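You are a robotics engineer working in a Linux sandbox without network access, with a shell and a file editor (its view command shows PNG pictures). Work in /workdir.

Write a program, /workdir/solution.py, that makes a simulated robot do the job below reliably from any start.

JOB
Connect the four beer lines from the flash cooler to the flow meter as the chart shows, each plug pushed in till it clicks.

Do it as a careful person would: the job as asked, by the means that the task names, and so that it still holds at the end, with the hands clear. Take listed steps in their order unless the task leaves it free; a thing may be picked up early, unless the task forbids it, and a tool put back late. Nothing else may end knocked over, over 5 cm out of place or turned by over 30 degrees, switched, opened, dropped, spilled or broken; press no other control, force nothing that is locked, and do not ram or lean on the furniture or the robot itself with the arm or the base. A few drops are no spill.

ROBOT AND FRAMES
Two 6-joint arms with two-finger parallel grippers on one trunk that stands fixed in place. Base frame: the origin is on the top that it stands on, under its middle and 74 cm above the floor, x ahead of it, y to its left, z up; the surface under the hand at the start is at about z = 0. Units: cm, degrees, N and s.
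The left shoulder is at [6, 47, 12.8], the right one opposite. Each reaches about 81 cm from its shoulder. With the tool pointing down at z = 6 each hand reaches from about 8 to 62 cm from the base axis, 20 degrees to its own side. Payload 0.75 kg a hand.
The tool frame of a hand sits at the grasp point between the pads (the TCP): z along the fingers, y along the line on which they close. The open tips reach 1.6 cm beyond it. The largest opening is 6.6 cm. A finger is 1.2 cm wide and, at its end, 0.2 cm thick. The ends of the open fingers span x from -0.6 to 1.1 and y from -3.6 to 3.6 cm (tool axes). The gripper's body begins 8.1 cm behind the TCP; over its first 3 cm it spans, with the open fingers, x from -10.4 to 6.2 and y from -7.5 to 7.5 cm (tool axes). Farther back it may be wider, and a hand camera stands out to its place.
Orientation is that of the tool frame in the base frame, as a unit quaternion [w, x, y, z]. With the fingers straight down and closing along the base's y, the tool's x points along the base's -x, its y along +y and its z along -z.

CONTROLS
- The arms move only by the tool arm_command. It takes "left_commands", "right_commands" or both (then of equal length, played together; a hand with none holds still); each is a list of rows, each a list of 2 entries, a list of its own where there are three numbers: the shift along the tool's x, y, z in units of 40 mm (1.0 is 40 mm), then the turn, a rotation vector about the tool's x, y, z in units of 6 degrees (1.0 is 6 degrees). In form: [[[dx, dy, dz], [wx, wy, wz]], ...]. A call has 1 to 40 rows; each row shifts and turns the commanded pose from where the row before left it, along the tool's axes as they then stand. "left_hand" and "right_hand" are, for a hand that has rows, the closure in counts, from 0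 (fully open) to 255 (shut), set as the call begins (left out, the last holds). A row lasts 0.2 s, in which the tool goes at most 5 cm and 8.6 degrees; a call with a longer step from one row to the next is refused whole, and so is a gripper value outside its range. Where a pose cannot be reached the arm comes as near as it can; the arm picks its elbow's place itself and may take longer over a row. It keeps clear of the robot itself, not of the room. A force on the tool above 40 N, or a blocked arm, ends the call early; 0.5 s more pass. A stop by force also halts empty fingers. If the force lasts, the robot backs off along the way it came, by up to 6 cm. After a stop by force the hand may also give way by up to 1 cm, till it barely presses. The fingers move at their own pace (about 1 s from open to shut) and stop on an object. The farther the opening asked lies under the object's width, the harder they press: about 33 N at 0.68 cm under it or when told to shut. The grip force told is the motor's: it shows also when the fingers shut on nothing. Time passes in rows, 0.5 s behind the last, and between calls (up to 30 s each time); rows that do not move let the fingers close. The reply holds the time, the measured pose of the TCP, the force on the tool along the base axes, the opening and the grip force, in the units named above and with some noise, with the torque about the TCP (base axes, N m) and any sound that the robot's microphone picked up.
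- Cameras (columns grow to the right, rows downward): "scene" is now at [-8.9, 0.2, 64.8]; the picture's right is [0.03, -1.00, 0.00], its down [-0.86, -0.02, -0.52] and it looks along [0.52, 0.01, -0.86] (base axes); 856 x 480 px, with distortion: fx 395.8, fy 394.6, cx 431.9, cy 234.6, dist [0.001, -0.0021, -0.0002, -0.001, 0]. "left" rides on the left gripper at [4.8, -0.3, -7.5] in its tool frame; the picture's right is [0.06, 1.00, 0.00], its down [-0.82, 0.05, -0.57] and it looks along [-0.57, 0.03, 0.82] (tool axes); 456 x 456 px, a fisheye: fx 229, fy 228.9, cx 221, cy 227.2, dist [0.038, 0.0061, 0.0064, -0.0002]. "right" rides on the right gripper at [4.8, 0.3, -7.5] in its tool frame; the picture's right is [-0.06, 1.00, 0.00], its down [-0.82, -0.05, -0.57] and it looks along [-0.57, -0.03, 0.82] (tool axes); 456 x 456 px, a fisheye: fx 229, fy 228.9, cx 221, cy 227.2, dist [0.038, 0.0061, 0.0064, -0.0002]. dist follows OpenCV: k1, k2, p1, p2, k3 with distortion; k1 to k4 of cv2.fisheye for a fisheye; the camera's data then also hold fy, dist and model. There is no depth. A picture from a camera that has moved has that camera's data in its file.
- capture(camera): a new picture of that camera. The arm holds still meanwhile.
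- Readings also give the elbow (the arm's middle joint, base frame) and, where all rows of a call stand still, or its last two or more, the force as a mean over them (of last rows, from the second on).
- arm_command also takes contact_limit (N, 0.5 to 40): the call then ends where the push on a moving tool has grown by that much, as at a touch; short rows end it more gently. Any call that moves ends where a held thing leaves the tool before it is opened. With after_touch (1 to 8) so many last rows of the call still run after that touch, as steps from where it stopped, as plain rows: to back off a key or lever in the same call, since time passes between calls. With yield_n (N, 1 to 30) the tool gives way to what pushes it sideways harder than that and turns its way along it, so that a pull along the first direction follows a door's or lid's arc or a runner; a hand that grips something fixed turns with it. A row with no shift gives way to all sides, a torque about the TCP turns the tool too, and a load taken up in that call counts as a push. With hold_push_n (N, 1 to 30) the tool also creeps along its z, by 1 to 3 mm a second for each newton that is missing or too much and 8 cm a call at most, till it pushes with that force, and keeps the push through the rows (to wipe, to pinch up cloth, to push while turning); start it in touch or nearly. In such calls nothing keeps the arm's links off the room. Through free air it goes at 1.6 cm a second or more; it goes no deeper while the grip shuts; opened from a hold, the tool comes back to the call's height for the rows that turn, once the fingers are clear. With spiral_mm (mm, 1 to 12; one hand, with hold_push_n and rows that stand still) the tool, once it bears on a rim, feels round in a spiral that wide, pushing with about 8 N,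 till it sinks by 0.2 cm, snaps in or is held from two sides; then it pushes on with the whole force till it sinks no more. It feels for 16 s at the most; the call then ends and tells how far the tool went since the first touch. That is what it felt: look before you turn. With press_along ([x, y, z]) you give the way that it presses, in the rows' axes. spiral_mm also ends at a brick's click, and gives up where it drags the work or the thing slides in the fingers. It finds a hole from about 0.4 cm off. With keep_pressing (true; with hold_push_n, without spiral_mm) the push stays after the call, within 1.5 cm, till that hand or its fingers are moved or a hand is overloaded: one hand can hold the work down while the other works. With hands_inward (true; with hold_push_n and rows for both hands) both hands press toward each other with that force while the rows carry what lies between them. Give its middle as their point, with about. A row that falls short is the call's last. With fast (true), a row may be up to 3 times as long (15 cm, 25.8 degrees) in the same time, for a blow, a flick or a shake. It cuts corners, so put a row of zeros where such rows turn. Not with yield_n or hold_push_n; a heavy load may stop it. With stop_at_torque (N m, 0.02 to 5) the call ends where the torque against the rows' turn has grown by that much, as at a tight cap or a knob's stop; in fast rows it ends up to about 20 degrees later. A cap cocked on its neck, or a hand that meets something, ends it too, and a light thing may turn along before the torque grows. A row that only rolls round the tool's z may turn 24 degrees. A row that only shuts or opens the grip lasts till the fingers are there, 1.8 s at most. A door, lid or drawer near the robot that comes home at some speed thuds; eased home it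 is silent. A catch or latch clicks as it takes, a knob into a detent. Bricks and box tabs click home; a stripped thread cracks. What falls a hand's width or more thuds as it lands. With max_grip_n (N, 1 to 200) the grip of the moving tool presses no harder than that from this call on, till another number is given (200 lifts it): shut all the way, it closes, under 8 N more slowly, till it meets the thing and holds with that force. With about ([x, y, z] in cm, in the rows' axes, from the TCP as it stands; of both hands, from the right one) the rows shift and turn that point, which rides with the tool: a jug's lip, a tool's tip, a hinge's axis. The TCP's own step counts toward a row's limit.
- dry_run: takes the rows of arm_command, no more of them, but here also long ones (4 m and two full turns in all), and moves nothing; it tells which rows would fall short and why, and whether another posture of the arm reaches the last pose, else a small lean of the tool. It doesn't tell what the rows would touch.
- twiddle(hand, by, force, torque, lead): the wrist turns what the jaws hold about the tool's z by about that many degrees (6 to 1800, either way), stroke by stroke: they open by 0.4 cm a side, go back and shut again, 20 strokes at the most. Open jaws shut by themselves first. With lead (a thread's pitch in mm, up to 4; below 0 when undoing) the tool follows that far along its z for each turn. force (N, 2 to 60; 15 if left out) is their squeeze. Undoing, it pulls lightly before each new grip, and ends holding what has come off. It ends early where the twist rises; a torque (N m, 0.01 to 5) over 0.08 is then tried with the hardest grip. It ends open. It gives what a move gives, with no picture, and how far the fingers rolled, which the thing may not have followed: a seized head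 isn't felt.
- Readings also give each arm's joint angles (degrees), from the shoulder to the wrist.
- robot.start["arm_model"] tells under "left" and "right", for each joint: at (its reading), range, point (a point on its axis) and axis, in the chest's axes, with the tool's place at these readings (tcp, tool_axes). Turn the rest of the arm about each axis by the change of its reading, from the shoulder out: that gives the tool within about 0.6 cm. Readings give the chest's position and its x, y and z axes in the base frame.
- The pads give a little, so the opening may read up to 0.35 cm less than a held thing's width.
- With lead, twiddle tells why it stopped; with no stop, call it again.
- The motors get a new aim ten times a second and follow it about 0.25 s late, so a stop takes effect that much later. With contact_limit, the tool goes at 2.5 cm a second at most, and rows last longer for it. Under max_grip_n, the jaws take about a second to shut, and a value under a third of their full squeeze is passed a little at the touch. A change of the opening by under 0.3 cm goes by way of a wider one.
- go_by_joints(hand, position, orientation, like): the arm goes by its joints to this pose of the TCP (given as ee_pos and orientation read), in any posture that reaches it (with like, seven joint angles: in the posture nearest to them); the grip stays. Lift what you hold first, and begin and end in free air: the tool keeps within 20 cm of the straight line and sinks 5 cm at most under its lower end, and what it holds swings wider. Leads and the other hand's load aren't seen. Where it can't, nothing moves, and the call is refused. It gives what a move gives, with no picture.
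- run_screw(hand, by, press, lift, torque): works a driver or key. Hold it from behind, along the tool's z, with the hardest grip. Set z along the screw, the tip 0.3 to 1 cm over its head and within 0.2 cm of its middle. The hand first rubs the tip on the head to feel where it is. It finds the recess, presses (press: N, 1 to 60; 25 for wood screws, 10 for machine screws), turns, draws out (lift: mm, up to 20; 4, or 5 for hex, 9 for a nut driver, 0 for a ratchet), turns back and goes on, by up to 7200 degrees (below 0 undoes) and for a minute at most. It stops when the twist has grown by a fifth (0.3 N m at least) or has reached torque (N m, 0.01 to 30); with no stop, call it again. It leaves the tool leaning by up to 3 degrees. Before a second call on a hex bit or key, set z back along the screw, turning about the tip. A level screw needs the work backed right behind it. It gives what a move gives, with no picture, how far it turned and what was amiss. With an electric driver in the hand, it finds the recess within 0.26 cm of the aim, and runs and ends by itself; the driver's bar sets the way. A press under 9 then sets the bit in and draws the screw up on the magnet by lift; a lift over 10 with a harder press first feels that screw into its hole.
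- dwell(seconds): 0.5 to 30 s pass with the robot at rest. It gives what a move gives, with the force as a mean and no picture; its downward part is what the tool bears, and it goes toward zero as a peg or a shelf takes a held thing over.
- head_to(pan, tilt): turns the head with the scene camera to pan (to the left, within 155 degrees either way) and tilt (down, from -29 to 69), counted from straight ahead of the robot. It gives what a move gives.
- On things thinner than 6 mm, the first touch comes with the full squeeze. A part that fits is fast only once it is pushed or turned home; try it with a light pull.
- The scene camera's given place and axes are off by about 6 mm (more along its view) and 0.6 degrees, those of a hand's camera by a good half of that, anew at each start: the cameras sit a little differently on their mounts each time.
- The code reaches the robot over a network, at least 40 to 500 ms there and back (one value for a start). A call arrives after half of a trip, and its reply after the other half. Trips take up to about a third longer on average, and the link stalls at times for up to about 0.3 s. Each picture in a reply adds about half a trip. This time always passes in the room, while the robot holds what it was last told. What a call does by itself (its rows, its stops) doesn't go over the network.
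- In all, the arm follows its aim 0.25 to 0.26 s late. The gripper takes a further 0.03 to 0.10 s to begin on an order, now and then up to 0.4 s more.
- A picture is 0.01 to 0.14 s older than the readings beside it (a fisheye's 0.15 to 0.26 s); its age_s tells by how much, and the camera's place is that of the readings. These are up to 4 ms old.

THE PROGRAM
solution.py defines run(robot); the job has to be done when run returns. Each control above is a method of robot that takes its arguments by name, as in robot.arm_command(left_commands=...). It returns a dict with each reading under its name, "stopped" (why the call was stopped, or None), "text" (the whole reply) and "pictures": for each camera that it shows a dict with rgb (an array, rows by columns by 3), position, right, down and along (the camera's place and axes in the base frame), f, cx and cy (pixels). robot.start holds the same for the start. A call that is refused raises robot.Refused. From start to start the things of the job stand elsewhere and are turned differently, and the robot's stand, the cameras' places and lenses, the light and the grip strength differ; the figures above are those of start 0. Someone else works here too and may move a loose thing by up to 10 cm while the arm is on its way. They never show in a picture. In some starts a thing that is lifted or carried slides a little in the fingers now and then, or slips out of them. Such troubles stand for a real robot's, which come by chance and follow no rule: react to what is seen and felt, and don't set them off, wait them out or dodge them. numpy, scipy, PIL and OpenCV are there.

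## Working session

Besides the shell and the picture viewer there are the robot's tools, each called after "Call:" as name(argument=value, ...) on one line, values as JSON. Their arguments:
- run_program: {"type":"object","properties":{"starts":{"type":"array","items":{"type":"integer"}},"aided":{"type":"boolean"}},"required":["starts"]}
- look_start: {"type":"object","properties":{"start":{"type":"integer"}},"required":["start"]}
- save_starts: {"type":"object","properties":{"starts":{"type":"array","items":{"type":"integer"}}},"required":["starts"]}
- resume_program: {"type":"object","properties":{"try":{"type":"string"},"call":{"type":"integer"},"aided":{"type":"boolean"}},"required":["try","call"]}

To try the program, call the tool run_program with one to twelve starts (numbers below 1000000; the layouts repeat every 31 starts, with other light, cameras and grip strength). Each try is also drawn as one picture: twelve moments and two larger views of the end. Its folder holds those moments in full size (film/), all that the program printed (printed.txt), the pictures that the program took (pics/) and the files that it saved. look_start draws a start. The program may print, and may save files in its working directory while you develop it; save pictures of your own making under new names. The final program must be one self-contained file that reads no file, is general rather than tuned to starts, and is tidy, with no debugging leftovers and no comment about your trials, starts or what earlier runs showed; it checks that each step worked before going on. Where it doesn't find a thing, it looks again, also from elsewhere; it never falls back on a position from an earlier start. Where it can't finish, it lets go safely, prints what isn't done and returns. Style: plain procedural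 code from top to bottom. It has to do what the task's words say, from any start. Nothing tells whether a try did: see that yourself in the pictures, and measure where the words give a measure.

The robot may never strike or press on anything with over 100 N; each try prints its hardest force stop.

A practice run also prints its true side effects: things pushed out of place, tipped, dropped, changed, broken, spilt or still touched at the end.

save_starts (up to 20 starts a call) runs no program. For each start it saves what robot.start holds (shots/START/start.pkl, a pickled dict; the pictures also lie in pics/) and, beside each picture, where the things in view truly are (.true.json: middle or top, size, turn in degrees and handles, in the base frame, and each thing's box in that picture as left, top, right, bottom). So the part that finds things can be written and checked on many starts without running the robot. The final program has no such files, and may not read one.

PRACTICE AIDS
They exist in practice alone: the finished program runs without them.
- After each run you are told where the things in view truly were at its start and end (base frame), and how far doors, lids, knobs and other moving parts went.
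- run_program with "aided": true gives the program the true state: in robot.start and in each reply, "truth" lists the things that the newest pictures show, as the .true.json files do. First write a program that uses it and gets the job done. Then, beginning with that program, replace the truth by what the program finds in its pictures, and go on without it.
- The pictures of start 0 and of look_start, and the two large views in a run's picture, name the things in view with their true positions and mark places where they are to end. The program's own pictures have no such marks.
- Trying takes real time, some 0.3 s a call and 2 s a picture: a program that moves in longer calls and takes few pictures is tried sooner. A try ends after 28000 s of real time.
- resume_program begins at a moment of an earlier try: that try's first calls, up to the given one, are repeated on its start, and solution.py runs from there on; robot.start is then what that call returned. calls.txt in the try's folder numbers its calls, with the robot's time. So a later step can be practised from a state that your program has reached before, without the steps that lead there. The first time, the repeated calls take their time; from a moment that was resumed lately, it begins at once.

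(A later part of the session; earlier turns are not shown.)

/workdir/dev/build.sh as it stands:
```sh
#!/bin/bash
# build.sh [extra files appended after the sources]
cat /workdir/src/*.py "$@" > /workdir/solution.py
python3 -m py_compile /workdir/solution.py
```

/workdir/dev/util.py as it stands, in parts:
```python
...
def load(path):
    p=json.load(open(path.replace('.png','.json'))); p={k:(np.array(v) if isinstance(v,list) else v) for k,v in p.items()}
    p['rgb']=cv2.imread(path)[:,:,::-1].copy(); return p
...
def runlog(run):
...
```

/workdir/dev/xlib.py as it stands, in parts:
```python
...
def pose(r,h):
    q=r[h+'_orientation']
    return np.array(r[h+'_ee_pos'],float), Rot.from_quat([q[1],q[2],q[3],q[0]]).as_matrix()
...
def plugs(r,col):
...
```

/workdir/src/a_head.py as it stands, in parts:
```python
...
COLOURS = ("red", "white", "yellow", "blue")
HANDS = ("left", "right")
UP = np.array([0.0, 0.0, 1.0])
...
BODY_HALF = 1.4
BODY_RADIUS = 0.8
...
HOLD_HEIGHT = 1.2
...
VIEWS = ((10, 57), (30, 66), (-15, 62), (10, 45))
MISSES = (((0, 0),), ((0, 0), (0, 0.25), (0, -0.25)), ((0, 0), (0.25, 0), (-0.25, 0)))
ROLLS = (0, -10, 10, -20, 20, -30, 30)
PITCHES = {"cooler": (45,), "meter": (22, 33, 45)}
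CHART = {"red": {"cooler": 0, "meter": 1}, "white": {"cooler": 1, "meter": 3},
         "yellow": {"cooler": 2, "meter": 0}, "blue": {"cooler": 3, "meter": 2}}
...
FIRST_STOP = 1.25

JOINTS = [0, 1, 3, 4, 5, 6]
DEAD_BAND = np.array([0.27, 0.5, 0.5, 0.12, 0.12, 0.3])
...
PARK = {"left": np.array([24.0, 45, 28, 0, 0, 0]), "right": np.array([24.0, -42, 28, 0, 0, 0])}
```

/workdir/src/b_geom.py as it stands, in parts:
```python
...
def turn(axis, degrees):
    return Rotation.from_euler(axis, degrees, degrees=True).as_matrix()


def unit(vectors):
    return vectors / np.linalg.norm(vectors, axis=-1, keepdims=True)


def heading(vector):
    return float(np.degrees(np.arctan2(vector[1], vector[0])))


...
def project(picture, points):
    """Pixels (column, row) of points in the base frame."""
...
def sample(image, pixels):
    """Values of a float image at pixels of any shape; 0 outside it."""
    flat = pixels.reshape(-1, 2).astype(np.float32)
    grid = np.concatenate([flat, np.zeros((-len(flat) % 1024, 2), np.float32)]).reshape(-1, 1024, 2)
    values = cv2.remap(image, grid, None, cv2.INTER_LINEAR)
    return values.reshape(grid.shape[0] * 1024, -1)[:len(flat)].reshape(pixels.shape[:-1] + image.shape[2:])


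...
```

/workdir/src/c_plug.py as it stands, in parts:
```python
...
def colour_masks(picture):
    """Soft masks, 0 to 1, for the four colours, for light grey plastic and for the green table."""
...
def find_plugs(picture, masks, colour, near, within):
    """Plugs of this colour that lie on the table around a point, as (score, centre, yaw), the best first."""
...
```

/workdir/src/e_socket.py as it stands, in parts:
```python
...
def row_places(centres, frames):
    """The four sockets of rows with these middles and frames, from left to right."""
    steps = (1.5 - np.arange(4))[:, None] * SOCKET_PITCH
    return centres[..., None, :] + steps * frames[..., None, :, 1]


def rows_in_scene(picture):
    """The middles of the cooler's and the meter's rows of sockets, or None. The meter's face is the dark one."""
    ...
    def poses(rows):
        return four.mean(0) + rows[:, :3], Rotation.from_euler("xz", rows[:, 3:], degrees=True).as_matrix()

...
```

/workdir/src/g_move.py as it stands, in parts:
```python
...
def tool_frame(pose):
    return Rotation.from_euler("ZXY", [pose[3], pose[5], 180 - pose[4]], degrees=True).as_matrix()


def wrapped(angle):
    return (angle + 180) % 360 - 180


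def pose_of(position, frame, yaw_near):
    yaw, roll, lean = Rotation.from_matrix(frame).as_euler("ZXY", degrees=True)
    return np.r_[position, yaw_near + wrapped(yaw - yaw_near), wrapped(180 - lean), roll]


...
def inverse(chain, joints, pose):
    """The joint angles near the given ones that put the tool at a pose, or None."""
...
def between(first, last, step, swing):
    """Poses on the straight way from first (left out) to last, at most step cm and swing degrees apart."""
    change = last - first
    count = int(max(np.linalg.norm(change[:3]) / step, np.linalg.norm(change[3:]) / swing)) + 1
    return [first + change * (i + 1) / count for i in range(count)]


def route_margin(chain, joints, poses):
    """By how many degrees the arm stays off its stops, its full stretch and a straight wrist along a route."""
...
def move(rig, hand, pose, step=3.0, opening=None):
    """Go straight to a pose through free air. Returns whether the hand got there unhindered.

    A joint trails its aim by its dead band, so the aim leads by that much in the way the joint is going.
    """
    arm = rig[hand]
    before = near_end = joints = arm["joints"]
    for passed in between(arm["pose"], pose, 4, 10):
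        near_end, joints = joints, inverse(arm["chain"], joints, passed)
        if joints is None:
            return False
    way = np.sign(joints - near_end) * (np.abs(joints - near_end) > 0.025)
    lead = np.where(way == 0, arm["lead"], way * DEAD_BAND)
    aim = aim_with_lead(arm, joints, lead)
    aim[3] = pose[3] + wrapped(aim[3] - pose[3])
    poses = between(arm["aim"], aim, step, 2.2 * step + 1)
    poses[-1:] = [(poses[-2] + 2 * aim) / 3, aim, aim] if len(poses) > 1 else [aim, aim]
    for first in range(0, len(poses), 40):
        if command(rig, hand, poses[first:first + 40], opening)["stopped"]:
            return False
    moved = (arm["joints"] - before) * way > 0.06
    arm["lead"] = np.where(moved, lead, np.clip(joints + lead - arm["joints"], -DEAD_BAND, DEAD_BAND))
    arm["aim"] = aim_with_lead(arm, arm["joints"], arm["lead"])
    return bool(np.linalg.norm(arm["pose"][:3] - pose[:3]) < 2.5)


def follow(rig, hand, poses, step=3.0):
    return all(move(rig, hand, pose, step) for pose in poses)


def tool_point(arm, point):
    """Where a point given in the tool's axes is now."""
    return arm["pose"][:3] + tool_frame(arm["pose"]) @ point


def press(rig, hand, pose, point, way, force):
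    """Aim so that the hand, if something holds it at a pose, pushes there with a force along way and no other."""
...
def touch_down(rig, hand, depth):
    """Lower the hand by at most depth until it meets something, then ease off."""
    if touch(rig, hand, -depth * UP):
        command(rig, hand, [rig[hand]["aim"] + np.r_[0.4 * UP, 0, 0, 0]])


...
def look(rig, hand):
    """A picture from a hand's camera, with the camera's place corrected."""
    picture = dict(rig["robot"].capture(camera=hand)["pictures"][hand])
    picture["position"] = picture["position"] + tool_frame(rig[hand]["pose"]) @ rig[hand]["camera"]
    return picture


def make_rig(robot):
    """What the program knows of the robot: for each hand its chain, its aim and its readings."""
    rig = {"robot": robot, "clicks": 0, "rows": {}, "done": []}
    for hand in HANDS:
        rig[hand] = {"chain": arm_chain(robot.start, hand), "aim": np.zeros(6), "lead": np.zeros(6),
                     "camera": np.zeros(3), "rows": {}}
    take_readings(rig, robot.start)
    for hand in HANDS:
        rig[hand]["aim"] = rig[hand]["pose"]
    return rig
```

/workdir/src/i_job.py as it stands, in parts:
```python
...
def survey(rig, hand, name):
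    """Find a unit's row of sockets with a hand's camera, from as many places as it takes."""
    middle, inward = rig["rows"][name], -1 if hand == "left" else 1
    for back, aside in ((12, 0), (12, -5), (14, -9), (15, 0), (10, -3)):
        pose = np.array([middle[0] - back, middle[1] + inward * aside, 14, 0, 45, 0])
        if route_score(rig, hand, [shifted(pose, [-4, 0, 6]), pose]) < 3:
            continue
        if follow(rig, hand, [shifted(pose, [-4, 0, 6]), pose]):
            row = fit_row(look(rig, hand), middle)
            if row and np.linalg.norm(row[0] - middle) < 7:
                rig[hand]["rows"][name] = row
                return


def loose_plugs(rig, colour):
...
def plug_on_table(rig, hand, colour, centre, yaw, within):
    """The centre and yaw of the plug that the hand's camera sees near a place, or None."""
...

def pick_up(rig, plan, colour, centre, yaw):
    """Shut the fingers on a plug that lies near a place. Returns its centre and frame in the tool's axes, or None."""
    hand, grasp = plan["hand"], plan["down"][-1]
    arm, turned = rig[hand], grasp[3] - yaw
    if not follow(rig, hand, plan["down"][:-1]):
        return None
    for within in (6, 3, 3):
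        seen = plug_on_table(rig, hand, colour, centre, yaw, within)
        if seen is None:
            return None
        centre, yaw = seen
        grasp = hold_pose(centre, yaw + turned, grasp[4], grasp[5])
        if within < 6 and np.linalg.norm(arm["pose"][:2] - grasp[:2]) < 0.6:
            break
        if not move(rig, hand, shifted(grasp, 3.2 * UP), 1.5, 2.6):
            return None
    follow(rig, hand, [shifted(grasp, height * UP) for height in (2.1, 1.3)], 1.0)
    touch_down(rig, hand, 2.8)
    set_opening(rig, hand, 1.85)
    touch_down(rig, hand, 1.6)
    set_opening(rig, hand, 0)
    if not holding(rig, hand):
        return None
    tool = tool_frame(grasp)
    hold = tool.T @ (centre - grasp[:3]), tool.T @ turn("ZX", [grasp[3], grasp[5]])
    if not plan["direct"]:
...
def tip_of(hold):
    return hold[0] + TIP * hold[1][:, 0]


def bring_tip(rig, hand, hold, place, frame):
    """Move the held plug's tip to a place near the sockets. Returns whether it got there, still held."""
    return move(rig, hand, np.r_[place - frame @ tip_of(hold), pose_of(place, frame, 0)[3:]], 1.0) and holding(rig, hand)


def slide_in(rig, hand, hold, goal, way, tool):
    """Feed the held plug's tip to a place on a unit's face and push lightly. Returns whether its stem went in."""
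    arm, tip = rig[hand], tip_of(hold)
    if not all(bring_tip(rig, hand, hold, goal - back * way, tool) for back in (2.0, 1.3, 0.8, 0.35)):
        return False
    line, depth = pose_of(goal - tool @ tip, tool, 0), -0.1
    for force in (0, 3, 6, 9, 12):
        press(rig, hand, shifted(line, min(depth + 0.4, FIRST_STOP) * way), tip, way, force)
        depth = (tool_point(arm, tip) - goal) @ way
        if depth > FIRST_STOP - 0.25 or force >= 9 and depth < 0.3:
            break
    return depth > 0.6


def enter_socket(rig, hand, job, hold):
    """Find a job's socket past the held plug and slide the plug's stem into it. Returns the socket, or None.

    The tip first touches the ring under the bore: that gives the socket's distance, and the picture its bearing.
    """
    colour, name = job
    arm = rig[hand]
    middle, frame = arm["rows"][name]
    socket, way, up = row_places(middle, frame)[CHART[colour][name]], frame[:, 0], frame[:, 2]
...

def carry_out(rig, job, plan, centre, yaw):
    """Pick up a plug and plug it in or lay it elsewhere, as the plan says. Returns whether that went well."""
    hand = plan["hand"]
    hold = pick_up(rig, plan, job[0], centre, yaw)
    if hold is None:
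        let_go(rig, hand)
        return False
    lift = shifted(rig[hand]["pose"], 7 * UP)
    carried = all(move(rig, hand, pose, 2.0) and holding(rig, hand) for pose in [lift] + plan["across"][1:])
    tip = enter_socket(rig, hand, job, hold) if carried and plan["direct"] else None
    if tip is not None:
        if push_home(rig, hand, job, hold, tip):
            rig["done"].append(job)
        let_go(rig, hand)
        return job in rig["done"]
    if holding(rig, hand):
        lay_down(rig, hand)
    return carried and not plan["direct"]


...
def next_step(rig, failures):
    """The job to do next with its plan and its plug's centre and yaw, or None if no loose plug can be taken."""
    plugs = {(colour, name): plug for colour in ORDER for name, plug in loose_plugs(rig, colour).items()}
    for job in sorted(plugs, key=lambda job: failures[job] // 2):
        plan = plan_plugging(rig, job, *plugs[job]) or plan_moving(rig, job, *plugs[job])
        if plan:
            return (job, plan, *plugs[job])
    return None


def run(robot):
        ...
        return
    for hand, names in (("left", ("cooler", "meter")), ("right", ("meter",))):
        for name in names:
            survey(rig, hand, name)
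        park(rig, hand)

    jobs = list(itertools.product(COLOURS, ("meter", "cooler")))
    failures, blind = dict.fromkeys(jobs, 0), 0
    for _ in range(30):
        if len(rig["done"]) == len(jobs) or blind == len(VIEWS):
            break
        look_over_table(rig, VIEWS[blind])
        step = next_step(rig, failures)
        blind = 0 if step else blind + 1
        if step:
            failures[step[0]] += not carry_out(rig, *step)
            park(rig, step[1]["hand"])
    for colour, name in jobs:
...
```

View /workdir/dev/a.png

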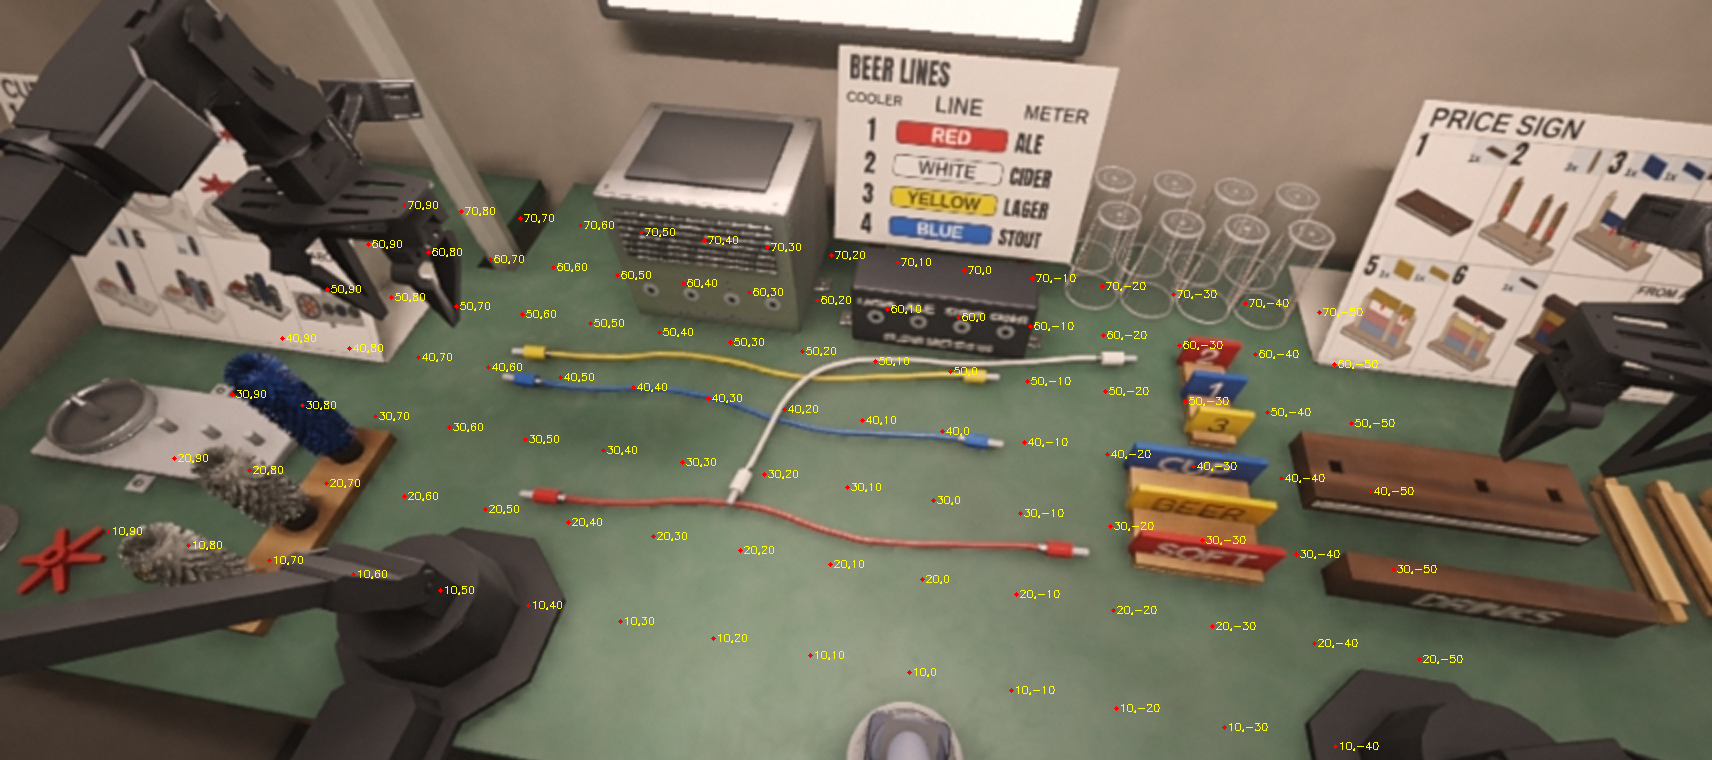

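```bash
cd /workdir; cat > src/h_plan.py <<'E'


# ---------------------------------------------------------------- planning
# Each hand has its own idea of where things are; its offset leads there from the head camera's.

def shifted(pose, shift):
    return pose + np.r_[shift, 0, 0, 0]


def hold_pose(centre, yaw, pitch, roll):
    """The pose at which the fingers lie on a level plug's body."""
    offset = [-0.1 - 0.018 * pitch, 0, HOLD_HEIGHT + 0.015 * abs(roll)]
    return np.r_[centre + turn("ZX", [yaw, roll]) @ offset, yaw, pitch, roll]


def row_of(rig, hand, name):
    """A unit's row of sockets as a hand finds it: its middle and its frame."""
    return rig[hand]["rows"].get(name, (rig["rows"][name] + rig[hand]["offset"], np.eye(3)))


def socket_of(rig, hand, job):
    colour, name = job
    return row_places(*row_of(rig, hand, name))[CHART[colour][name]]


def obstacles(rig, hand):
    """Boxes (low corner, high corner) around the units, what stands near them and the plugs that are in."""
    boxes = [row_of(rig, hand, name)[0] + box for name in KEEP_OUT for box in np.array(KEEP_OUT[name])]
    boxes += [socket_of(rig, hand, job) + [[-4, -0.8, -0.8], [0, 0.8, 0.8]] for job in rig["done"]]
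    return np.array(boxes)


def clearance(rig, hand, poses):
    """The least room that the hand has along a route, after an allowance for the error of its readings."""
    boxes, balls = obstacles(rig, hand), np.concatenate([HAND_BALLS, np.multiply(HAND_BALLS, [1, -1, 1, 1])])
    passed = [pose for first, last in zip(poses, poses[1:]) for pose in between(first, last, 3, 12)]
    points = np.array([pose[:3] + balls[:, :3] @ tool_frame(pose).T for pose in passed])[:, :, None]
    outside = np.maximum(boxes[:, 0] - points, points - boxes[:, 1])
    distances = np.linalg.norm(np.maximum(outside, 0), axis=3) + np.minimum(outside.max(3), 0)
    return float((distances.min((0, 2)) - balls[:, 3] - 0.3 - 0.06 * np.abs(balls[:, 2])).min())


def route_score(rig, hand, poses, tight=0):
    """Above 0 if the hand can go through these poses from its parking place. The last tight ones may near a unit."""
    room = clearance(rig, hand, poses[:len(poses) - tight])
    if room < 0:
        return room
    margin = route_margin(rig[hand]["chain"], rig[hand]["parked"], [PARK[hand]] + poses)
    return min(margin, 6 * room, 14)


def way_down(rig, grasp):
    """Poses from high up to a grasp on the table, the last but one of them for a first look."""
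    high = np.r_[min(grasp[0], rig["rows"]["meter"][0] - 12), grasp[1], 20, grasp[3], min(grasp[4], 30), grasp[5]]
    return [high, shifted(grasp, 7 * UP), grasp]


def way_across(rig, grasp, goal):
    """Poses that lift a plug, draw it back from the units and turn it above a goal."""
    back = rig["rows"]["meter"][0] - 17
    return [shifted(grasp, 7 * UP),
            np.r_[min(grasp[0], back), 0.85 * grasp[1] + 0.15 * goal[1], 13, grasp[3], min(grasp[4], 30), grasp[5]],
            np.r_[min(goal[0], back), goal[1], 13, goal[3], min(goal[4], 30), goal[5]]]


def way_in(rig, hand, job, pitch, roll):
    """Poses that bring a held plug in front of a job's socket, and into it."""
    way = row_of(rig, hand, job[1])[1][:, 0]
    home = hold_pose(socket_of(rig, hand, job) - (BODY_HALF + 0.4) * way, heading(way), pitch, roll)
    return [shifted(home, [-14, 0, 9]), shifted(home, [-8, 0, 3]), home]


def plan_plugging(rig, job, place, yaw):
    """The best way to take a plug from the table straight to its socket, or None."""
    plans = []
    for hand, pitch in itertools.product(HANDS, PITCHES[job[1]]):
        if job[1] not in rig[hand]["rows"]:
            continue
        centre = np.r_[place[:2] + rig[hand]["offset"][:2], place[2]]
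        grasps = [way_down(rig, hold_pose(centre, yaw, pitch, roll)) for roll in ROLLS[:5]]
        entries = [way_in(rig, hand, job, pitch, roll) for roll in (0, -12, 12, -24, 24)]
        down = max(grasps, key=lambda poses: route_score(rig, hand, poses) - 0.02 * abs(poses[-1][5]) ** 1.7)
        entry = max(entries, key=lambda poses: route_score(rig, hand, poses, 1) - 0.15 * abs(poses[-1][5]))
        across = way_across(rig, down[-1], entry[1]) + [entry[1]]
        score = route_score(rig, hand, down + across + [entry[2]], 1)
        if score > 0:
            plans.append({"hand": hand, "centre": centre, "yaw": yaw, "down": down, "across": across, "direct": True,
                          "score": score - 0.2 * abs(down[-1][5]) - 0.05 * abs(entry[-1][5]) - 0.04 * pitch})
    return max(plans, key=lambda plan: plan["score"], default=None)


def resting_places(rig, job, near):
    """Places and yaws on the bare table from which a plug can be taken straight to its socket, the best first."""
    colour, name = job
    socket, outward = row_places(rig["rows"][name], np.eye(3))[CHART[colour][name]], 1 if name == "cooler" else -1
    places = [np.array([socket[0] - back, socket[1] + outward * aside, BODY_RADIUS])
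              for aside, back in itertools.product(range(-6, 22, 3), range(13, 29, 3))]
    around = np.array(list(itertools.product(np.arange(-2.5, 2.6, 0.5), np.arange(-5, 5.1, 0.5), [0])))
    bare = sample(rig["masks"]["table"], project(rig["scene"], np.array(places)[:, None] + around)).mean(1)
    for index in np.argsort(np.linalg.norm(places - near, axis=1) - 100 * bare)[:16]:
        plans = [plan_plugging(rig, job, places[index], outward * yaw) for yaw in (65, 95)]
        if all(plan and plan["score"] > 5 for plan in plans):
            yield places[index], outward * 70


def plan_moving(rig, job, place, yaw):
    """A way to lay a plug where it can be taken to its socket from, or None."""
    for rest_place, rest_yaw in itertools.islice(resting_places(rig, job, place), 4):
        plans = []
        for hand, flip, pitch, roll in itertools.product(HANDS, (0, -180, 180), (5, 25, 45), ROLLS):
            offset = np.r_[rig[hand]["offset"][:2], 0]
            down = way_down(rig, hold_pose(place + offset, yaw + flip, pitch, roll))
            if abs(yaw + flip) > 200 or route_score(rig, hand, down) <= 0:
                continue
            rest = hold_pose(rest_place + offset, yaw + flip + wrapped(rest_yaw - yaw), pitch, 0)
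            across = way_across(rig, down[-1], rest) + [shifted(rest, 3 * UP)]
            score = route_score(rig, hand, down + across + [rest])
            if score > 0:
                plans.append({"hand": hand, "centre": place + offset, "yaw": yaw, "down": down, "across": across,
                              "direct": False,
                              "score": score - 0.2 * abs(roll) - 0.02 * abs(flip) - 0.05 * abs(pitch - 25)})
        if plans:
            return max(plans, key=lambda plan: plan["score"])
    return None
E
python3 - <<'E'
p='/workdir/src/a_head.py'; s=open(p).read()
s=s.replace('''JOINTS = [''','''# Boxes that the hands keep out of, from the middle of a unit's row: the unit itself, then what stands near it.
KEEP_OUT = {
    "cooler": [[[0, -11.3, -9], [30, 11.3, 13.5]], [[-50, 33, -9], [-25, 60, 13]], [[-16, 39, -9], [30, 90, 26]],
               [[3, 30, -9], [30, 60, 60]]],
    "meter": [[[0, -11.3, -9], [9, 11.3, 4.3]], [[8, -18, -9], [30, 18, 35]], [[8, -60, -9], [30, -12, 10]],
              [[-30, -60, -9], [-12, -23, 0.6]], [[-10, -60, -9], [6, -29.5, 0.6]]],
}
# Balls (x, y, z, radius) in the tool's axes that fill one half of a hand: finger, rail, plate, camera and wrist.
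HAND_BALLS = [(0.2, 1.4, 1.3, 0.35), (0.1, 1.7, 0, 0.7), (0, 2, -1.7, 1), (0, 2.2, -3.6, 1.4), (0, 2.4, -6, 2),
              (1.5, 2, -9.6, 2), (-1.5, 2, -9.6, 2), (1.5, 5.8, -9.6, 2), (-1.5, 5.8, -9.6, 2),
              (-6, 0.8, -9.6, 1.9), (-8.8, 0.8, -9.6, 1.9), (4.6, 0.8, -8.8, 2.2),
              (0, 0, -13, 4.2), (0, 0, -16.5, 4.5), (0, 0, -20, 5)]

JOINTS = [''')
s=s.replace('ROLLS = (0, -10, 10, -20, 20, -30, 30)','ROLLS = (0, -10, 10, -20, 20, -30, 30, -38, 38)')
open(p,'w').write(s)
p='/workdir/src/g_move.py'; s=open(p).read()
s=s.replace('2.2 * step + 1)','min(2.2 * step + 1, 7))')
s=s.replace('"camera": np.zeros(3), "rows": {}}','"camera": np.zeros(3), "offset": np.zeros(3), "rows": {}}')
open(p,'w').write(s)
E
cat > dev/t8.py <<'E'
exec(open('dev/util.py').read())
for i in map(int,sys.argv[1:]):
    s=pickle.load(open(f'shots/{i}/start.pkl','rb')); p=s['pictures']['scene']; t=time.time()
    rig=make_rig(type('R',(),{'start':s})); rows=rows_in_scene(p)
    if rows is None or abs(rows['cooler'][1]-rows['meter'][1]-30)>2: print(i,'no rows'); continue
    rig['rows']=rows
    true=np.array([46.5 if rows['meter'][0]<49.5 else 51.5, round((rows['meter'][1]+2.5)/5)*5-2.5,5])
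    for h in HANDS:
        q=rig[h]['joints']
        for x in between(rig[h]['pose'],PARK[h],5,10): q=inverse(rig[h]['chain'],q,x)
        rig[h]['parked']=q; rig[h]['offset']=true-rows['meter']
        rig[h]['rows']={k:(v+rig[h]['offset'],np.eye(3)) for k,v in rows.items() if (h,k)!=('right','cooler')}
    m=colour_masks(p); out=''; rig['scene']=p; rig['masks']=m
    for col in COLOURS:
        f=sorted(find_plugs(p,m,col,np.array([20,15]),48)[:2],key=lambda f:f[1][1])
        for name,(sc,c,y) in zip(('meter','cooler'),f):
            pl=plan_plugging(rig,(col,name),c,y) or plan_moving(rig,(col,name),c,y)
            r=c-rows[name]
            if pl is None: out+=' NONE(%s %s %.1f,%.1f,%d)'%(col,name,r[0],r[1],y)
            elif not pl['direct']: out+=' MOVE(%s %.1f,%d,%d %s%d/%d/%d:%.0f)'%(name[0],r[0],r[1],y,pl['hand'][0],pl['down'][-1][3]-y,*pl['down'][-1][4:],pl['score'])
            else: out+=' %s%d/%d/%d:%.0f'%(pl['hand'][0],pl['down'][-1][4],pl['down'][-1][5],pl['across'][-1][5],pl['score'])
        out+=' |'
    print(i,true[:2],out,round(time.time()-t),flush=True)
E
export OMP_NUM_THREADS=1 OPENBLAS_NUM_THREADS=1; python3 dev/t8.py $(seq 0 15) > /tmp/a.txt 2>&1 & python3 dev/t8.py $(seq 16 30) > /tmp/b.txt 2>&1; wait; cat /tmp/a.txt /tmp/b.txt
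```

```text
0 [46.5 -2.5]  l22/0/0:13 l45/0/0:12 | r22/10/0:11 l45/0/0:12 | l22/20/0:4 MOVE(c -4.6,22,90 l0/5/0:13) | r22/0/0:13 l45/0/0:12 | 6
1 [51.5  7.5]  l22/0/0:13 l45/0/-24:11 | l22/20/-12:9 MOVE(c -2.0,18,80 l0/5/-20:7) | MOVE(m -7.4,-24,-90 r0/5/-10:6) l45/-20/12:8 | l22/0/0:13 l45/0/0:12 | 9
2 [46.5 -2.5]  r22/-20/0:8 l45/0/0:11 | MOVE(m -2.6,-11,-80 r0/25/30:-1) l45/-10/0:10 | l22/10/0:9 l45/0/0:12 | r22/0/0:13 l45/10/0:10 | 8
3 no rows
4 [51.5  2.5]  l22/0/0:13 l45/0/12:12 | r22/20/0:4 MOVE(c -8.6,5,110 l0/5/-20:9) | l22/20/0:-3 l45/-20/0:-0 | r33/0/0:13 l45/0/0:12 | 5
5 [51.5  2.5]  l33/0/0:13 l45/0/12:12 | r22/20/0:2 MOVE(c -24.6,-10,170 l-180/25/0:10) | l22/20/0:2 l45/-10/0:10 | l33/0/0:13 l45/0/0:12 | 6
6 [46.5 -2.5]  NONE(red meter -29.1,-23.2,-90) l45/0/0:12 | r22/20/0:-1 l45/-10/0:-2 | l22/20/0:9 l45/0/0:12 | r22/0/0:13 l45/0/0:12 | 12
7 [46.5  2.5]  l33/0/0:13 l45/0/12:12 | r22/20/0:-3 MOVE(c -4.6,7,90 l0/5/-30:6) | l22/20/0:6 MOVE(c -1.3,15,90 l-180/25/20:6) | l22/0/0:13 l45/-20/0:5 | 5
8 no rows
9 [51.5 -2.5]  r33/0/0:13 l45/10/12:10 | r22/10/0:11 l45/-10/0:9 | l33/10/0:11 l45/0/0:12 | r22/0/0:13 MOVE(c -6.5,6,110 l-180/45/10:7) | 5
10 [51.5 -7.5]  r33/-10/0:9 l45/0/0:12 | NONE(white meter -0.8,-11.6,-90) MOVE(c -4.8,15,90 l-180/25/10:8) | MOVE(m -2.3,-17,-80 r180/5/-10:7) MOVE(c -5.1,9,90 l0/5/-30:7) | r22/0/0:12 l45/0/0:12 | 14
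11 [51.5  2.5]  l22/0/0:13 l45/0/12:12 | l22/20/-24:8 MOVE(c -3.0,18,80 l0/5/-20:8) | r45/10/24:5 l45/0/0:12 | l33/0/0:13 l45/0/0:12 | 5
12 no rows
13 no rows
14 [46.5 -2.5]  r22/0/0:13 l45/20/0:7 | r22/20/0:5 l45/-20/0:2 | l22/20/0:9 l45/0/0:12 | r22/0/0:13 l45/10/0:10 | 4
15 no rows
16 no rows
17 no rows
18 no rows
19 no rows
20 no rows
21 [46.5 -2.5]  r22/0/0:13 l45/10/0:9 | r22/20/0:-2 MOVE(c -4.5,11,90 l-180/45/10:7) | r22/0/12:11 l45/0/0:12 | l45/0/0:12 l45/-10/0:6 | 5
22 no rows
23 [46.5 -2.5]  r22/-10/0:11 l45/10/12:10 | r22/10/0:9 MOVE(c -4.2,9,80 l0/5/-30:3) | r22/0/12:11 l45/0/0:12 | r22/0/0:13 l45/0/0:12 | 6
24 [46.5 -2.5]  r45/-10/0:7 l45/10/12:10 | r22/0/0:13 l45/-10/0:10 | l22/10/0:10 l45/-10/0:10 | r22/0/0:13 l45/10/0:10 | 5
25 [46.5 -2.5]  r22/-20/0:3 l45/0/0:11 | l33/20/-24:5 MOVE(c -2.3,17,90 l-180/25/20:6) | r22/20/12:3 l45/-20/0:1 | r22/0/0:13 l45/0/0:12 | 6
26 no rows
27 [51.5 -7.5]  r22/0/0:10 l45/20/0:4 | MOVE(m -2.5,-4,-80 r0/25/30:-1) MOVE(c -2.5,22,90 l0/5/-10:11) | r22/20/12:9 l45/0/0:12 | r22/0/0:13 l45/10/0:10 | 7
28 [46.5 -2.5]  r22/-10/0:10 l45/10/0:9 | r22/10/0:9 l45/-10/0:-4 | NONE(yellow meter -1.1,-4.5,-80) l45/-20/0:1 | r22/0/0:13 l45/0/0:12 | 12
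29 [46.5  2.5]  l22/0/0:13 l45/0/12:12 | r22/20/0:-2 MOVE(c -5.8,19,90 l0/5/0:13) | l22/0/0:13 l45/0/0:12 | l22/0/0:13 l45/0/0:12 | 6
30 [51.5  2.5]  l22/0/0:13 l45/0/12:12 | r22/0/0:13 l45/-20/12:-5 | r45/10/24:5 l45/0/0:12 | l45/0/0:12 l45/0/0:12 | 5
```

```bash
cd /workdir; grep "bring_tip\|press f\|slide_in" runs/017_start5/log.txt runs/017_start1/log.txt -h | cut -c1-150; python3 - <<'E'
import json,glob
for i in (0,19):
    T=json.load(open(glob.glob(f'/workdir/shots/{i}/pics/*scene.true.json')[0])); T=T['things'] if isinstance(T,dict) else T
    for t in T:
        if 'line' not in t['name'] or i==0: print(t['name'],t.get('centre'),t.get('size'))
E
```

```text
  64  127 bring_tip off [ 0.15 -0.22  0.11]
  66  130 bring_tip off [ 0.01  0.02 -0.02]
  67  131 bring_tip off [-0.02  0.07  0.03]
  69  135 press f 4 off [-0.   -0.   -0.06] F [-6.6  0.2  2. ] w 1.47 tcp [48.04 28.44  5.3  -1.77 43.95 -0.4 ]
  73  140 bring_tip off [-0.02 -0.13  0.01]
  74  142 bring_tip off [ 0.01 -0.06  0.21]
  75  143 bring_tip off [ 0.11  0.13 -0.09]
  76  144 bring_tip off [-0.05 -0.17  0.01]
  77  146 press f 0 off [-0.3  -0.21 -0.07] F [-7.8  2.5  1.9] w 1.46 tcp [48.05 28.55  6.3  -1.75 43.7  -0.66]
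  78  147 press f 3 off [-0.4  -0.21 -0.11] F [-15.    2.5   4.1] w 1.46 tcp [48.06 28.55  6.26 -1.92 43.7  -0.47]
  79  148 press f 6 off [-0.38 -0.23 -0.14] F [-21.9   3.6   5.9] w 1.46 tcp [48.09 28.51  6.24 -1.53 43.44 -0.75]
  80  150 press f 9 off [-0.41 -0.24 -0.2 ] F [-19.1   1.3   2.7] w 1.46 tcp [48.09 28.51  6.19 -1.83 43.33 -0.26]
  80  150 slide_in False off [ 0.03 -0.25 -0.2 ]
  83  154 bring_tip off [-0.02 -0.17  0.06]
  84  156 bring_tip off [ 0.01 -0.03  0.23]
  86  160 press f 4 off [ 0.    0.15 -0.06] F [-6.8  0.9  1. ] w 1.46 tcp [48.07 28.75  5.42 -1.79 43.8  -0.15]
  90  165 bring_tip off [-0.07 -0.07  0.02]
  91  167 bring_tip off [ 0.02 -0.25  0.31]
  92  168 bring_tip off [ 0.    0.1  -0.01]
  93  169 bring_tip off [ 0.12 -0.12  0.02]
  94  170 press f 0 off [-0.04  0.07 -0.07] F [-2.7  0.9  0.7] w 1.46 tcp [48.33 28.8   6.29 -1.3  43.69 -0.47]
  95  172 press f 3 off [ 0.05  0.08 -0.03] F [-5.5  0.4  1.8] w 1.46 tcp [48.77 28.81  6.31 -1.51 44.05 -0.38]
  96  173 press f 6 off [ 0.03  0.09 -0.03] F [-8.4  0.9  1.5] w 1.46 tcp [49.2  28.83  6.31 -1.81 43.95 -0.51]
  96  173 slide_in True off [ 1.13  0.06 -0.03]
  97  175 press f 16 off [ 0.03  0.03 -0.03] F [-15.1   0.1   0.2] w 1.46 tcp [49.68 28.85  6.28 -2.15 43.96 -0.74]
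  98  178 press f 21 off [ 0.17  0.02 -0.  ] F [-20.2  -0.3   0.4] w 1.46 tcp [49.82 28.84  6.31 -2.   43.96 -0.68]
  70  124 bring_tip off [-0.08  0.16 -0.2 ]
  72  127 bring_tip off [ 0.02 -0.04  0.01]
  73  128 bring_tip off [ 0.13 -0.04 -0.03]
  75  132 press f 4 off [ 0.   -0.02 -0.02] F [-5.3  0.2  0.4] w 1.45 tcp [47.99 15.23  5.26  1.11 33.13 -0.69]
  79  137 bring_tip off [-0.03  0.06 -0.13]
  80  138 bring_tip off [-0.02 -0.18  0.42]
  81  139 bring_tip off [ 0.1   0.02 -0.08]
  82  140 bring_tip off [-0.11 -0.12  0.06]
  83  141 press f 0 off [-0.07 -0.03 -0.07] F [-3.6  3.5  0.3] w 1.45 tcp [48.21 15.56  6.3   1.44 33.13 -0.79]
  84  143 press f 3 off [-0.07 -0.02 -0.03] F [-5.1  3.3  1.8] w 1.45 tcp [48.54 15.58  6.34  1.41 33.12 -0.9 ]
  85  144 press f 6 off [-0.09 -0.04 -0.06] F [-8.5  1.7  0.4] w 1.45 tcp [48.85 15.58  6.31  1.27 33.12 -0.97]
  86  145 press f 9 off [-0.1  -0.03 -0.05] F [-14.8   3.3   0.5] w 1.45 tcp [49.13 15.59  6.33  1.3  32.87 -0.86]
  86  145 slide_in True off [ 1.15 -0.01 -0.05]
  87  148 press f 16 off [-0.26 -0.   -0.04] F [-23.6   4.3   2.5] w 1.45 tcp [49.33 15.6   6.3   1.08 32.15 -0.79]
  88  150 press f 21 off [-0.16  0.01 -0.08] F [-26.8   4.    1. ] w 1.44 tcp [49.43 15.61  6.26  1.08 32.15 -0.79]
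  89  152 press f 25 off [ 0.25  0.02 -0.14] F [-28.8   2.1  -0.2] w 1.44 tcp [49.83 15.63  6.19  0.91 32.62 -0.98]
 115  200 bring_tip off [0.12 0.02 0.14]
 117  202 bring_tip off [-0.09 -0.13 -0.03]
 118  204 bring_tip off [ 0.1   0.04 -0.07]
 120  208 press f 4 off [ 0.01  0.02 -0.01] F [-7.4 -0.1  0.1] w 1.45 tcp [47.34 34.6   5.52  0.96 44.16  0.23]
 124  212 bring_tip off [ 0.07  0.04 -0.  ]
 125  213 bring_tip off [-0.05 -0.14  0.06]
 126  214 bring_tip off [-0.02 -0.01  0.  ]
 127  215 bring_tip off [ 0.03  0.09 -0.04]
 128  216 press f 0 off [ 0.02 -0.01 -0.01] F [-3.   2.   0.7] w 1.45 tcp [47.65 34.56  6.55  1.02 44.56  0.08]
 129  218 press f 3 off [-0.09 -0.   -0.03] F [-7.6  1.6  0.3] w 1.45 tcp [47.96 34.59  6.54  0.85 44.41  0.27]
 130  219 press f 6 off [ 0.03 -0.02 -0.02] F [-7.   0.2 -1.2] w 1.45 tcp [48.39 34.57  6.54  1.   44.56  0.33]
 130  219 slide_in True off [ 1.06  0.01 -0.02]
 131  221 press f 16 off [0.08 0.03 0.  ] F [-15.7   0.1  -0.9] w 1.45 tcp [48.92 34.61  6.54  0.73 44.56  0.57]
 132  223 press f 21 off [0.13 0.03 0.  ] F [-14.1  -1.8  -2.5] w 1.45 tcp [48.97 34.6   6.54  0.71 44.67  0.82]
yellow beer line [41.5, 21.5, 0.4] None
yellow line plug [41.6, 50.6, 0.8] [1.6, 1.6, 5.3]
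yellow line plug [41.0, -7.7, 0.8] [1.6, 1.6, 5.3]
red beer line [26.6, 22.4, 0.5] None
red line plug [33.3, 50.2, 0.8] [1.6, 1.6, 5.3]
red line plug [21.7, -5.4, 0.8] [1.6, 1.6, 5.3]
blue beer line [25.4, 16.5, 0.4] None
blue line plug [23.3, 45.6, 0.8] [1.6, 1.6, 5.3]
blue line plug [26.7, -12.7, 0.8] [1.6, 1.6, 5.3]
white beer line [35.6, 6.4, 0.4] None
white line plug [33.0, 35.4, 0.8] [1.6, 1.6, 5.3]
white line plug [37.7, -22.7, 0.8] [1.6, 1.6, 5.3]
yellow name slat [26.0, -33.0, 2.9] [14.1, 0.8, 4.6]
blue name slat [31.5, -33.0, 2.9] [14.1, 0.8, 4.6]
red name slat [20.5, -33.0, 2.9] [14.1, 0.8, 4.6]
name slat rest [26.0, -33.0, 0.8] [12.9, 14.4, 1.6]
tall brush [22.8, 59.7, 9.6] [4.9, 4.9, 16.0]
yellow name slat [31.0, -38.0, 2.9] [14.1, 0.8, 4.6]
red name slat [25.5, -38.0, 2.9] [14.1, 0.8, 4.6]
blue name slat [36.5, -38.0, 2.9] [14.1, 0.8, 4.6]
```

```bash
cd /workdir; cat > dev/t13.py <<'E'
exec(open('dev/util.py').read())
for run in sys.argv[1:]:
  LOG,CMD,rig,P=runlog(run)
  byn={c['n']:i for i,c in enumerate(CMD)}
  R={j:{'same':[],'flipS':[],'flipB':[]} for j in range(6)}
  mv={l[1]:l for l in LOG if l[0]=='move' and l[3]}
  for n,l in mv.items():
    if n not in byn: continue
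    i=byn[n]; c,b,a=CMD[i],CMD[i-1],CMD[i-2]
    if not(c['hand']==b['hand']==a['hand']) or b['n'] not in mv: continue
    ch=rig[c['hand']]['chain']; q=inverse(ch,c['joints'],l[2][1])
    if np.linalg.norm(c['pose'][:3]-b['pose'][:3])>1.6: continue
    want=q-b['joints']; prev=b['joints']-a['joints']; err=c['joints']-q
    for j in range(6):
        if abs(want[j])<0.03 or abs(prev[j])<0.06: continue
        k='same' if want[j]*prev[j]>0 else 'flipS' if abs(prev[j])<1.2 else 'flipB'
        R[j][k].append(err[j]*np.sign(want[j]))
  print(run)
  for j in range(6): print('  ',j,*['%s n=%d %.2f±%.2f '%(k,len(v),np.mean(v),np.std(v)) for k,v in R[j].items() if v])
E
python3 dev/t13.py 017_start0 017_start1 017_start5
```

```text
017_start0
   0 same n=12 0.01±0.12  flipS n=5 0.03±0.17  flipB n=3 0.02±0.05 
   1 same n=13 0.06±0.16  flipS n=1 0.16±0.00  flipB n=6 -0.38±0.21 
   2 same n=13 0.07±0.23  flipS n=2 0.37±0.04  flipB n=5 0.20±0.22 
   3 same n=9 0.09±0.27  flipS n=8 0.11±0.20  flipB n=1 0.31±0.00 
   4 same n=14 0.08±0.26  flipS n=3 -0.26±0.16  flipB n=2 0.37±0.13 
   5 same n=13 0.05±0.26  flipS n=3 0.06±0.39  flipB n=4 0.35±0.31 
017_start1
   0 same n=10 0.04±0.14  flipS n=4 -0.06±0.11  flipB n=1 -0.19±0.00 
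   1 same n=16 0.08±0.15  flipB n=2 -0.27±0.16 
   2 same n=15 0.03±0.17  flipS n=2 -0.18±0.25  flipB n=1 0.10±0.00 
   3 same n=4 -0.07±0.31  flipS n=6 0.15±0.33  flipB n=7 0.60±1.07 
   4 same n=14 -0.02±0.25  flipS n=3 -0.05±0.21 
   5 same n=9 0.08±0.32  flipS n=3 -0.06±0.26  flipB n=5 1.06±1.21 
017_start5
   0 same n=8 0.10±0.17  flipS n=2 0.03±0.08  flipB n=3 -0.23±0.25 
   1 same n=11 0.07±0.15  flipS n=1 -0.33±0.00  flipB n=2 -0.35±0.01 
   2 same n=11 -0.08±0.24  flipS n=2 -0.19±0.03  flipB n=1 -0.16±0.00 
   3 same n=7 -0.16±0.72  flipS n=1 -0.04±0.00  flipB n=6 0.14±0.59 
   4 same n=7 0.12±0.26  flipS n=4 0.02±0.12  flipB n=3 0.28±0.22 
   5 same n=8 -0.08±0.73  flipS n=1 0.14±0.00  flipB n=4 -0.19±0.53 
```

```bash
cd /workdir; python3 - <<'E'
p='/workdir/src/a_head.py'; s=open(p).read()
s=s.replace('[[-30, -60, -9], [-12, -23, 0.6]], [[-10, -60, -9], [6, -29.5, 0.6]]],','[[-26.6, -60, -9], [-14.4, -23.3, 0.4]], [[-10, -60, -9], [6, -29.5, 0.4]]],')
s=s.replace('MISSES = (((0, 0),), ((0, 0), (0, 0.25), (0, -0.25)), ((0, 0), (0.25, 0), (-0.25, 0)))','MISSES = (((0, 0), (0, 0)), ((0, 0), (0, 0.25), (0, -0.25)), ((0, 0), (0.25, 0), (-0.25, 0)))')
open(p,'w').write(s)

p='/workdir/src/g_move.py'; s=open(p).read()
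s=s.replace('''def follow(rig, hand, poses, step=3.0):
    return all(move(rig, hand, pose, step) for pose in poses)''','''def follow(rig, hand, poses, step=3.0, opening=None):
    return all(move(rig, hand, pose, step, opening) for pose in poses)''')
open(p,'w').write(s)

p='/workdir/src/i_job.py'; s=open(p).read()
s=s.replace('''                rig[hand]["rows"][name] = row
                return
''','''                rig[hand]["rows"][name] = row
                rig[hand]["offset"] = np.mean([row[0] - rig["rows"][key] for key, row in rig[hand]["rows"].items()], 0)
                return
''')
s=s.replace('''        if route_score(rig, hand, [shifted(pose, [-4, 0, 6]), pose]) < 3:''','''        if route_score(rig, hand, [shifted(pose, [-4, 0, 6]), pose]) < 3:''')
a=s.index('def pick_up('); b=s.index('    touch_down(rig, hand, 2.8)')
s=s[:a]+'''def pick_up(rig, plan, colour):
    """Shut the fingers on a planned plug. Returns its centre and frame in the tool's axes, or None."""
    hand, centre, yaw, grasp = plan["hand"], plan["centre"], plan["yaw"], plan["down"][-1]
    arm, turned = rig[hand], grasp[3] - yaw
    if not follow(rig, hand, plan["down"][:-1], opening=2.6):
        return None
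    for within in (6, 3, 3):
        seen = plug_on_table(rig, hand, colour, centre, yaw, within)
        if seen is None:
            return None
        centre, yaw = seen
        grasps = [hold_pose(centre, yaw + turned, grasp[4], grasp[5] + more) for more in (0, -5, 5, -10, 10)]
        grasp = next((pose for pose in grasps if abs(pose[5]) < 39
                      and clearance(rig, hand, [shifted(pose, 3.2 * UP), pose]) > -0.4), None)
        if grasp is None:
            return None
        if within < 6 and np.linalg.norm(arm["pose"][:2] - grasp[:2]) < 0.6:
            break
        if not move(rig, hand, shifted(grasp, 3.2 * UP), 1.5):
            return None
    follow(rig, hand, [shifted(grasp, height * UP) for height in (2.1, 1.3)], 1.0)
'''+s[b:]
a=s.index('def slide_in('); b=s.index('def enter_socket(')
s=s[:a]+'''def slide_in(rig, hand, hold, goal, way, tool):
    """Feed the held plug's tip to a place on a unit's face and push lightly. Returns whether its stem went in."""
    arm, tip, stray = rig[hand], tip_of(hold), np.zeros(3)
    for back in (1.9, 1.3, 0.8, 0.35):
        if not bring_tip(rig, hand, hold, goal - back * way + stray, tool):
            return False
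        stray = 0.35 * (back < 1) * np.cross(way, np.cross(tool_point(arm, tip) - goal, way))
    line, depth = pose_of(goal + stray - tool @ tip, tool, 0), -0.1
    for force in (0, 3, 6, 9, 12):
        press(rig, hand, shifted(line, min(depth + 0.4, FIRST_STOP) * way), tip, way, force)
        depth = (tool_point(arm, tip) - goal) @ way
        if depth > FIRST_STOP - 0.25 or force and depth < 0.2:
            break
    return depth > 0.6


'''+s[b:]
s=s.replace('''    colour, name = job
    arm = rig[hand]
    middle, frame = arm["rows"][name]
    socket, way, up = row_places(middle, frame)[CHART[colour][name]], frame[:, 0], frame[:, 2]
    tool = tool_frame(arm["pose"])
''','''    colour, arm, frame = job[0], rig[hand], row_of(rig, hand, job[1])[1]
    socket, way, up, tool = socket_of(rig, hand, job), frame[:, 0], frame[:, 2], tool_frame(arm["pose"])
''')
s=s.replace('def carry_out(rig, job, plan, centre, yaw):','def carry_out(rig, job, plan):').replace('pick_up(rig, plan, job[0], centre, yaw)','pick_up(rig, plan, job[0])')
s=s.replace('''        plan = plan_plugging(rig, job, *plugs[job]) or plan_moving(rig, job, *plugs[job])
        if plan:
            return (job, plan, *plugs[job])''','''        planners = (plan_moving, plan_plugging) if failures[job] % 3 == 2 else (plan_plugging, plan_moving)
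        for planner in planners:
            plan = planner(rig, job, *plugs[job])
            if plan:
                return job, plan''')
s=s.replace('''"""The job to do next with its plan and its plug's centre and yaw, or None if no loose plug can be taken."""''','''"""The job to do next and its plan, or None if no loose plug can be taken."""''')
s=s.replace('''    for _ in range(30):
        if len(rig["done"])''','''    for _ in range(18):
        if len(rig["done"])''')
open(p,'w').write(s)
E
dev/build.sh dev/dbg.py; python3 -m pyflakes solution.py 2>/dev/null | head; python3 dev/t8.py 6 0
```

```text
6 [46.5 -2.5]  r45/0/0:0 l45/0/0:12 | r22/20/0:-1 l45/-10/0:-2 | l22/20/0:9 l45/0/0:12 | r22/0/0:13 l45/0/0:12 | 4
0 [46.5 -2.5]  l22/0/0:13 l45/0/0:12 | r22/10/0:11 l45/0/0:12 | l22/20/0:4 MOVE(c -4.6,22,90 l0/5/0:13) | r22/0/0:13 l45/0/0:12 | 5
```

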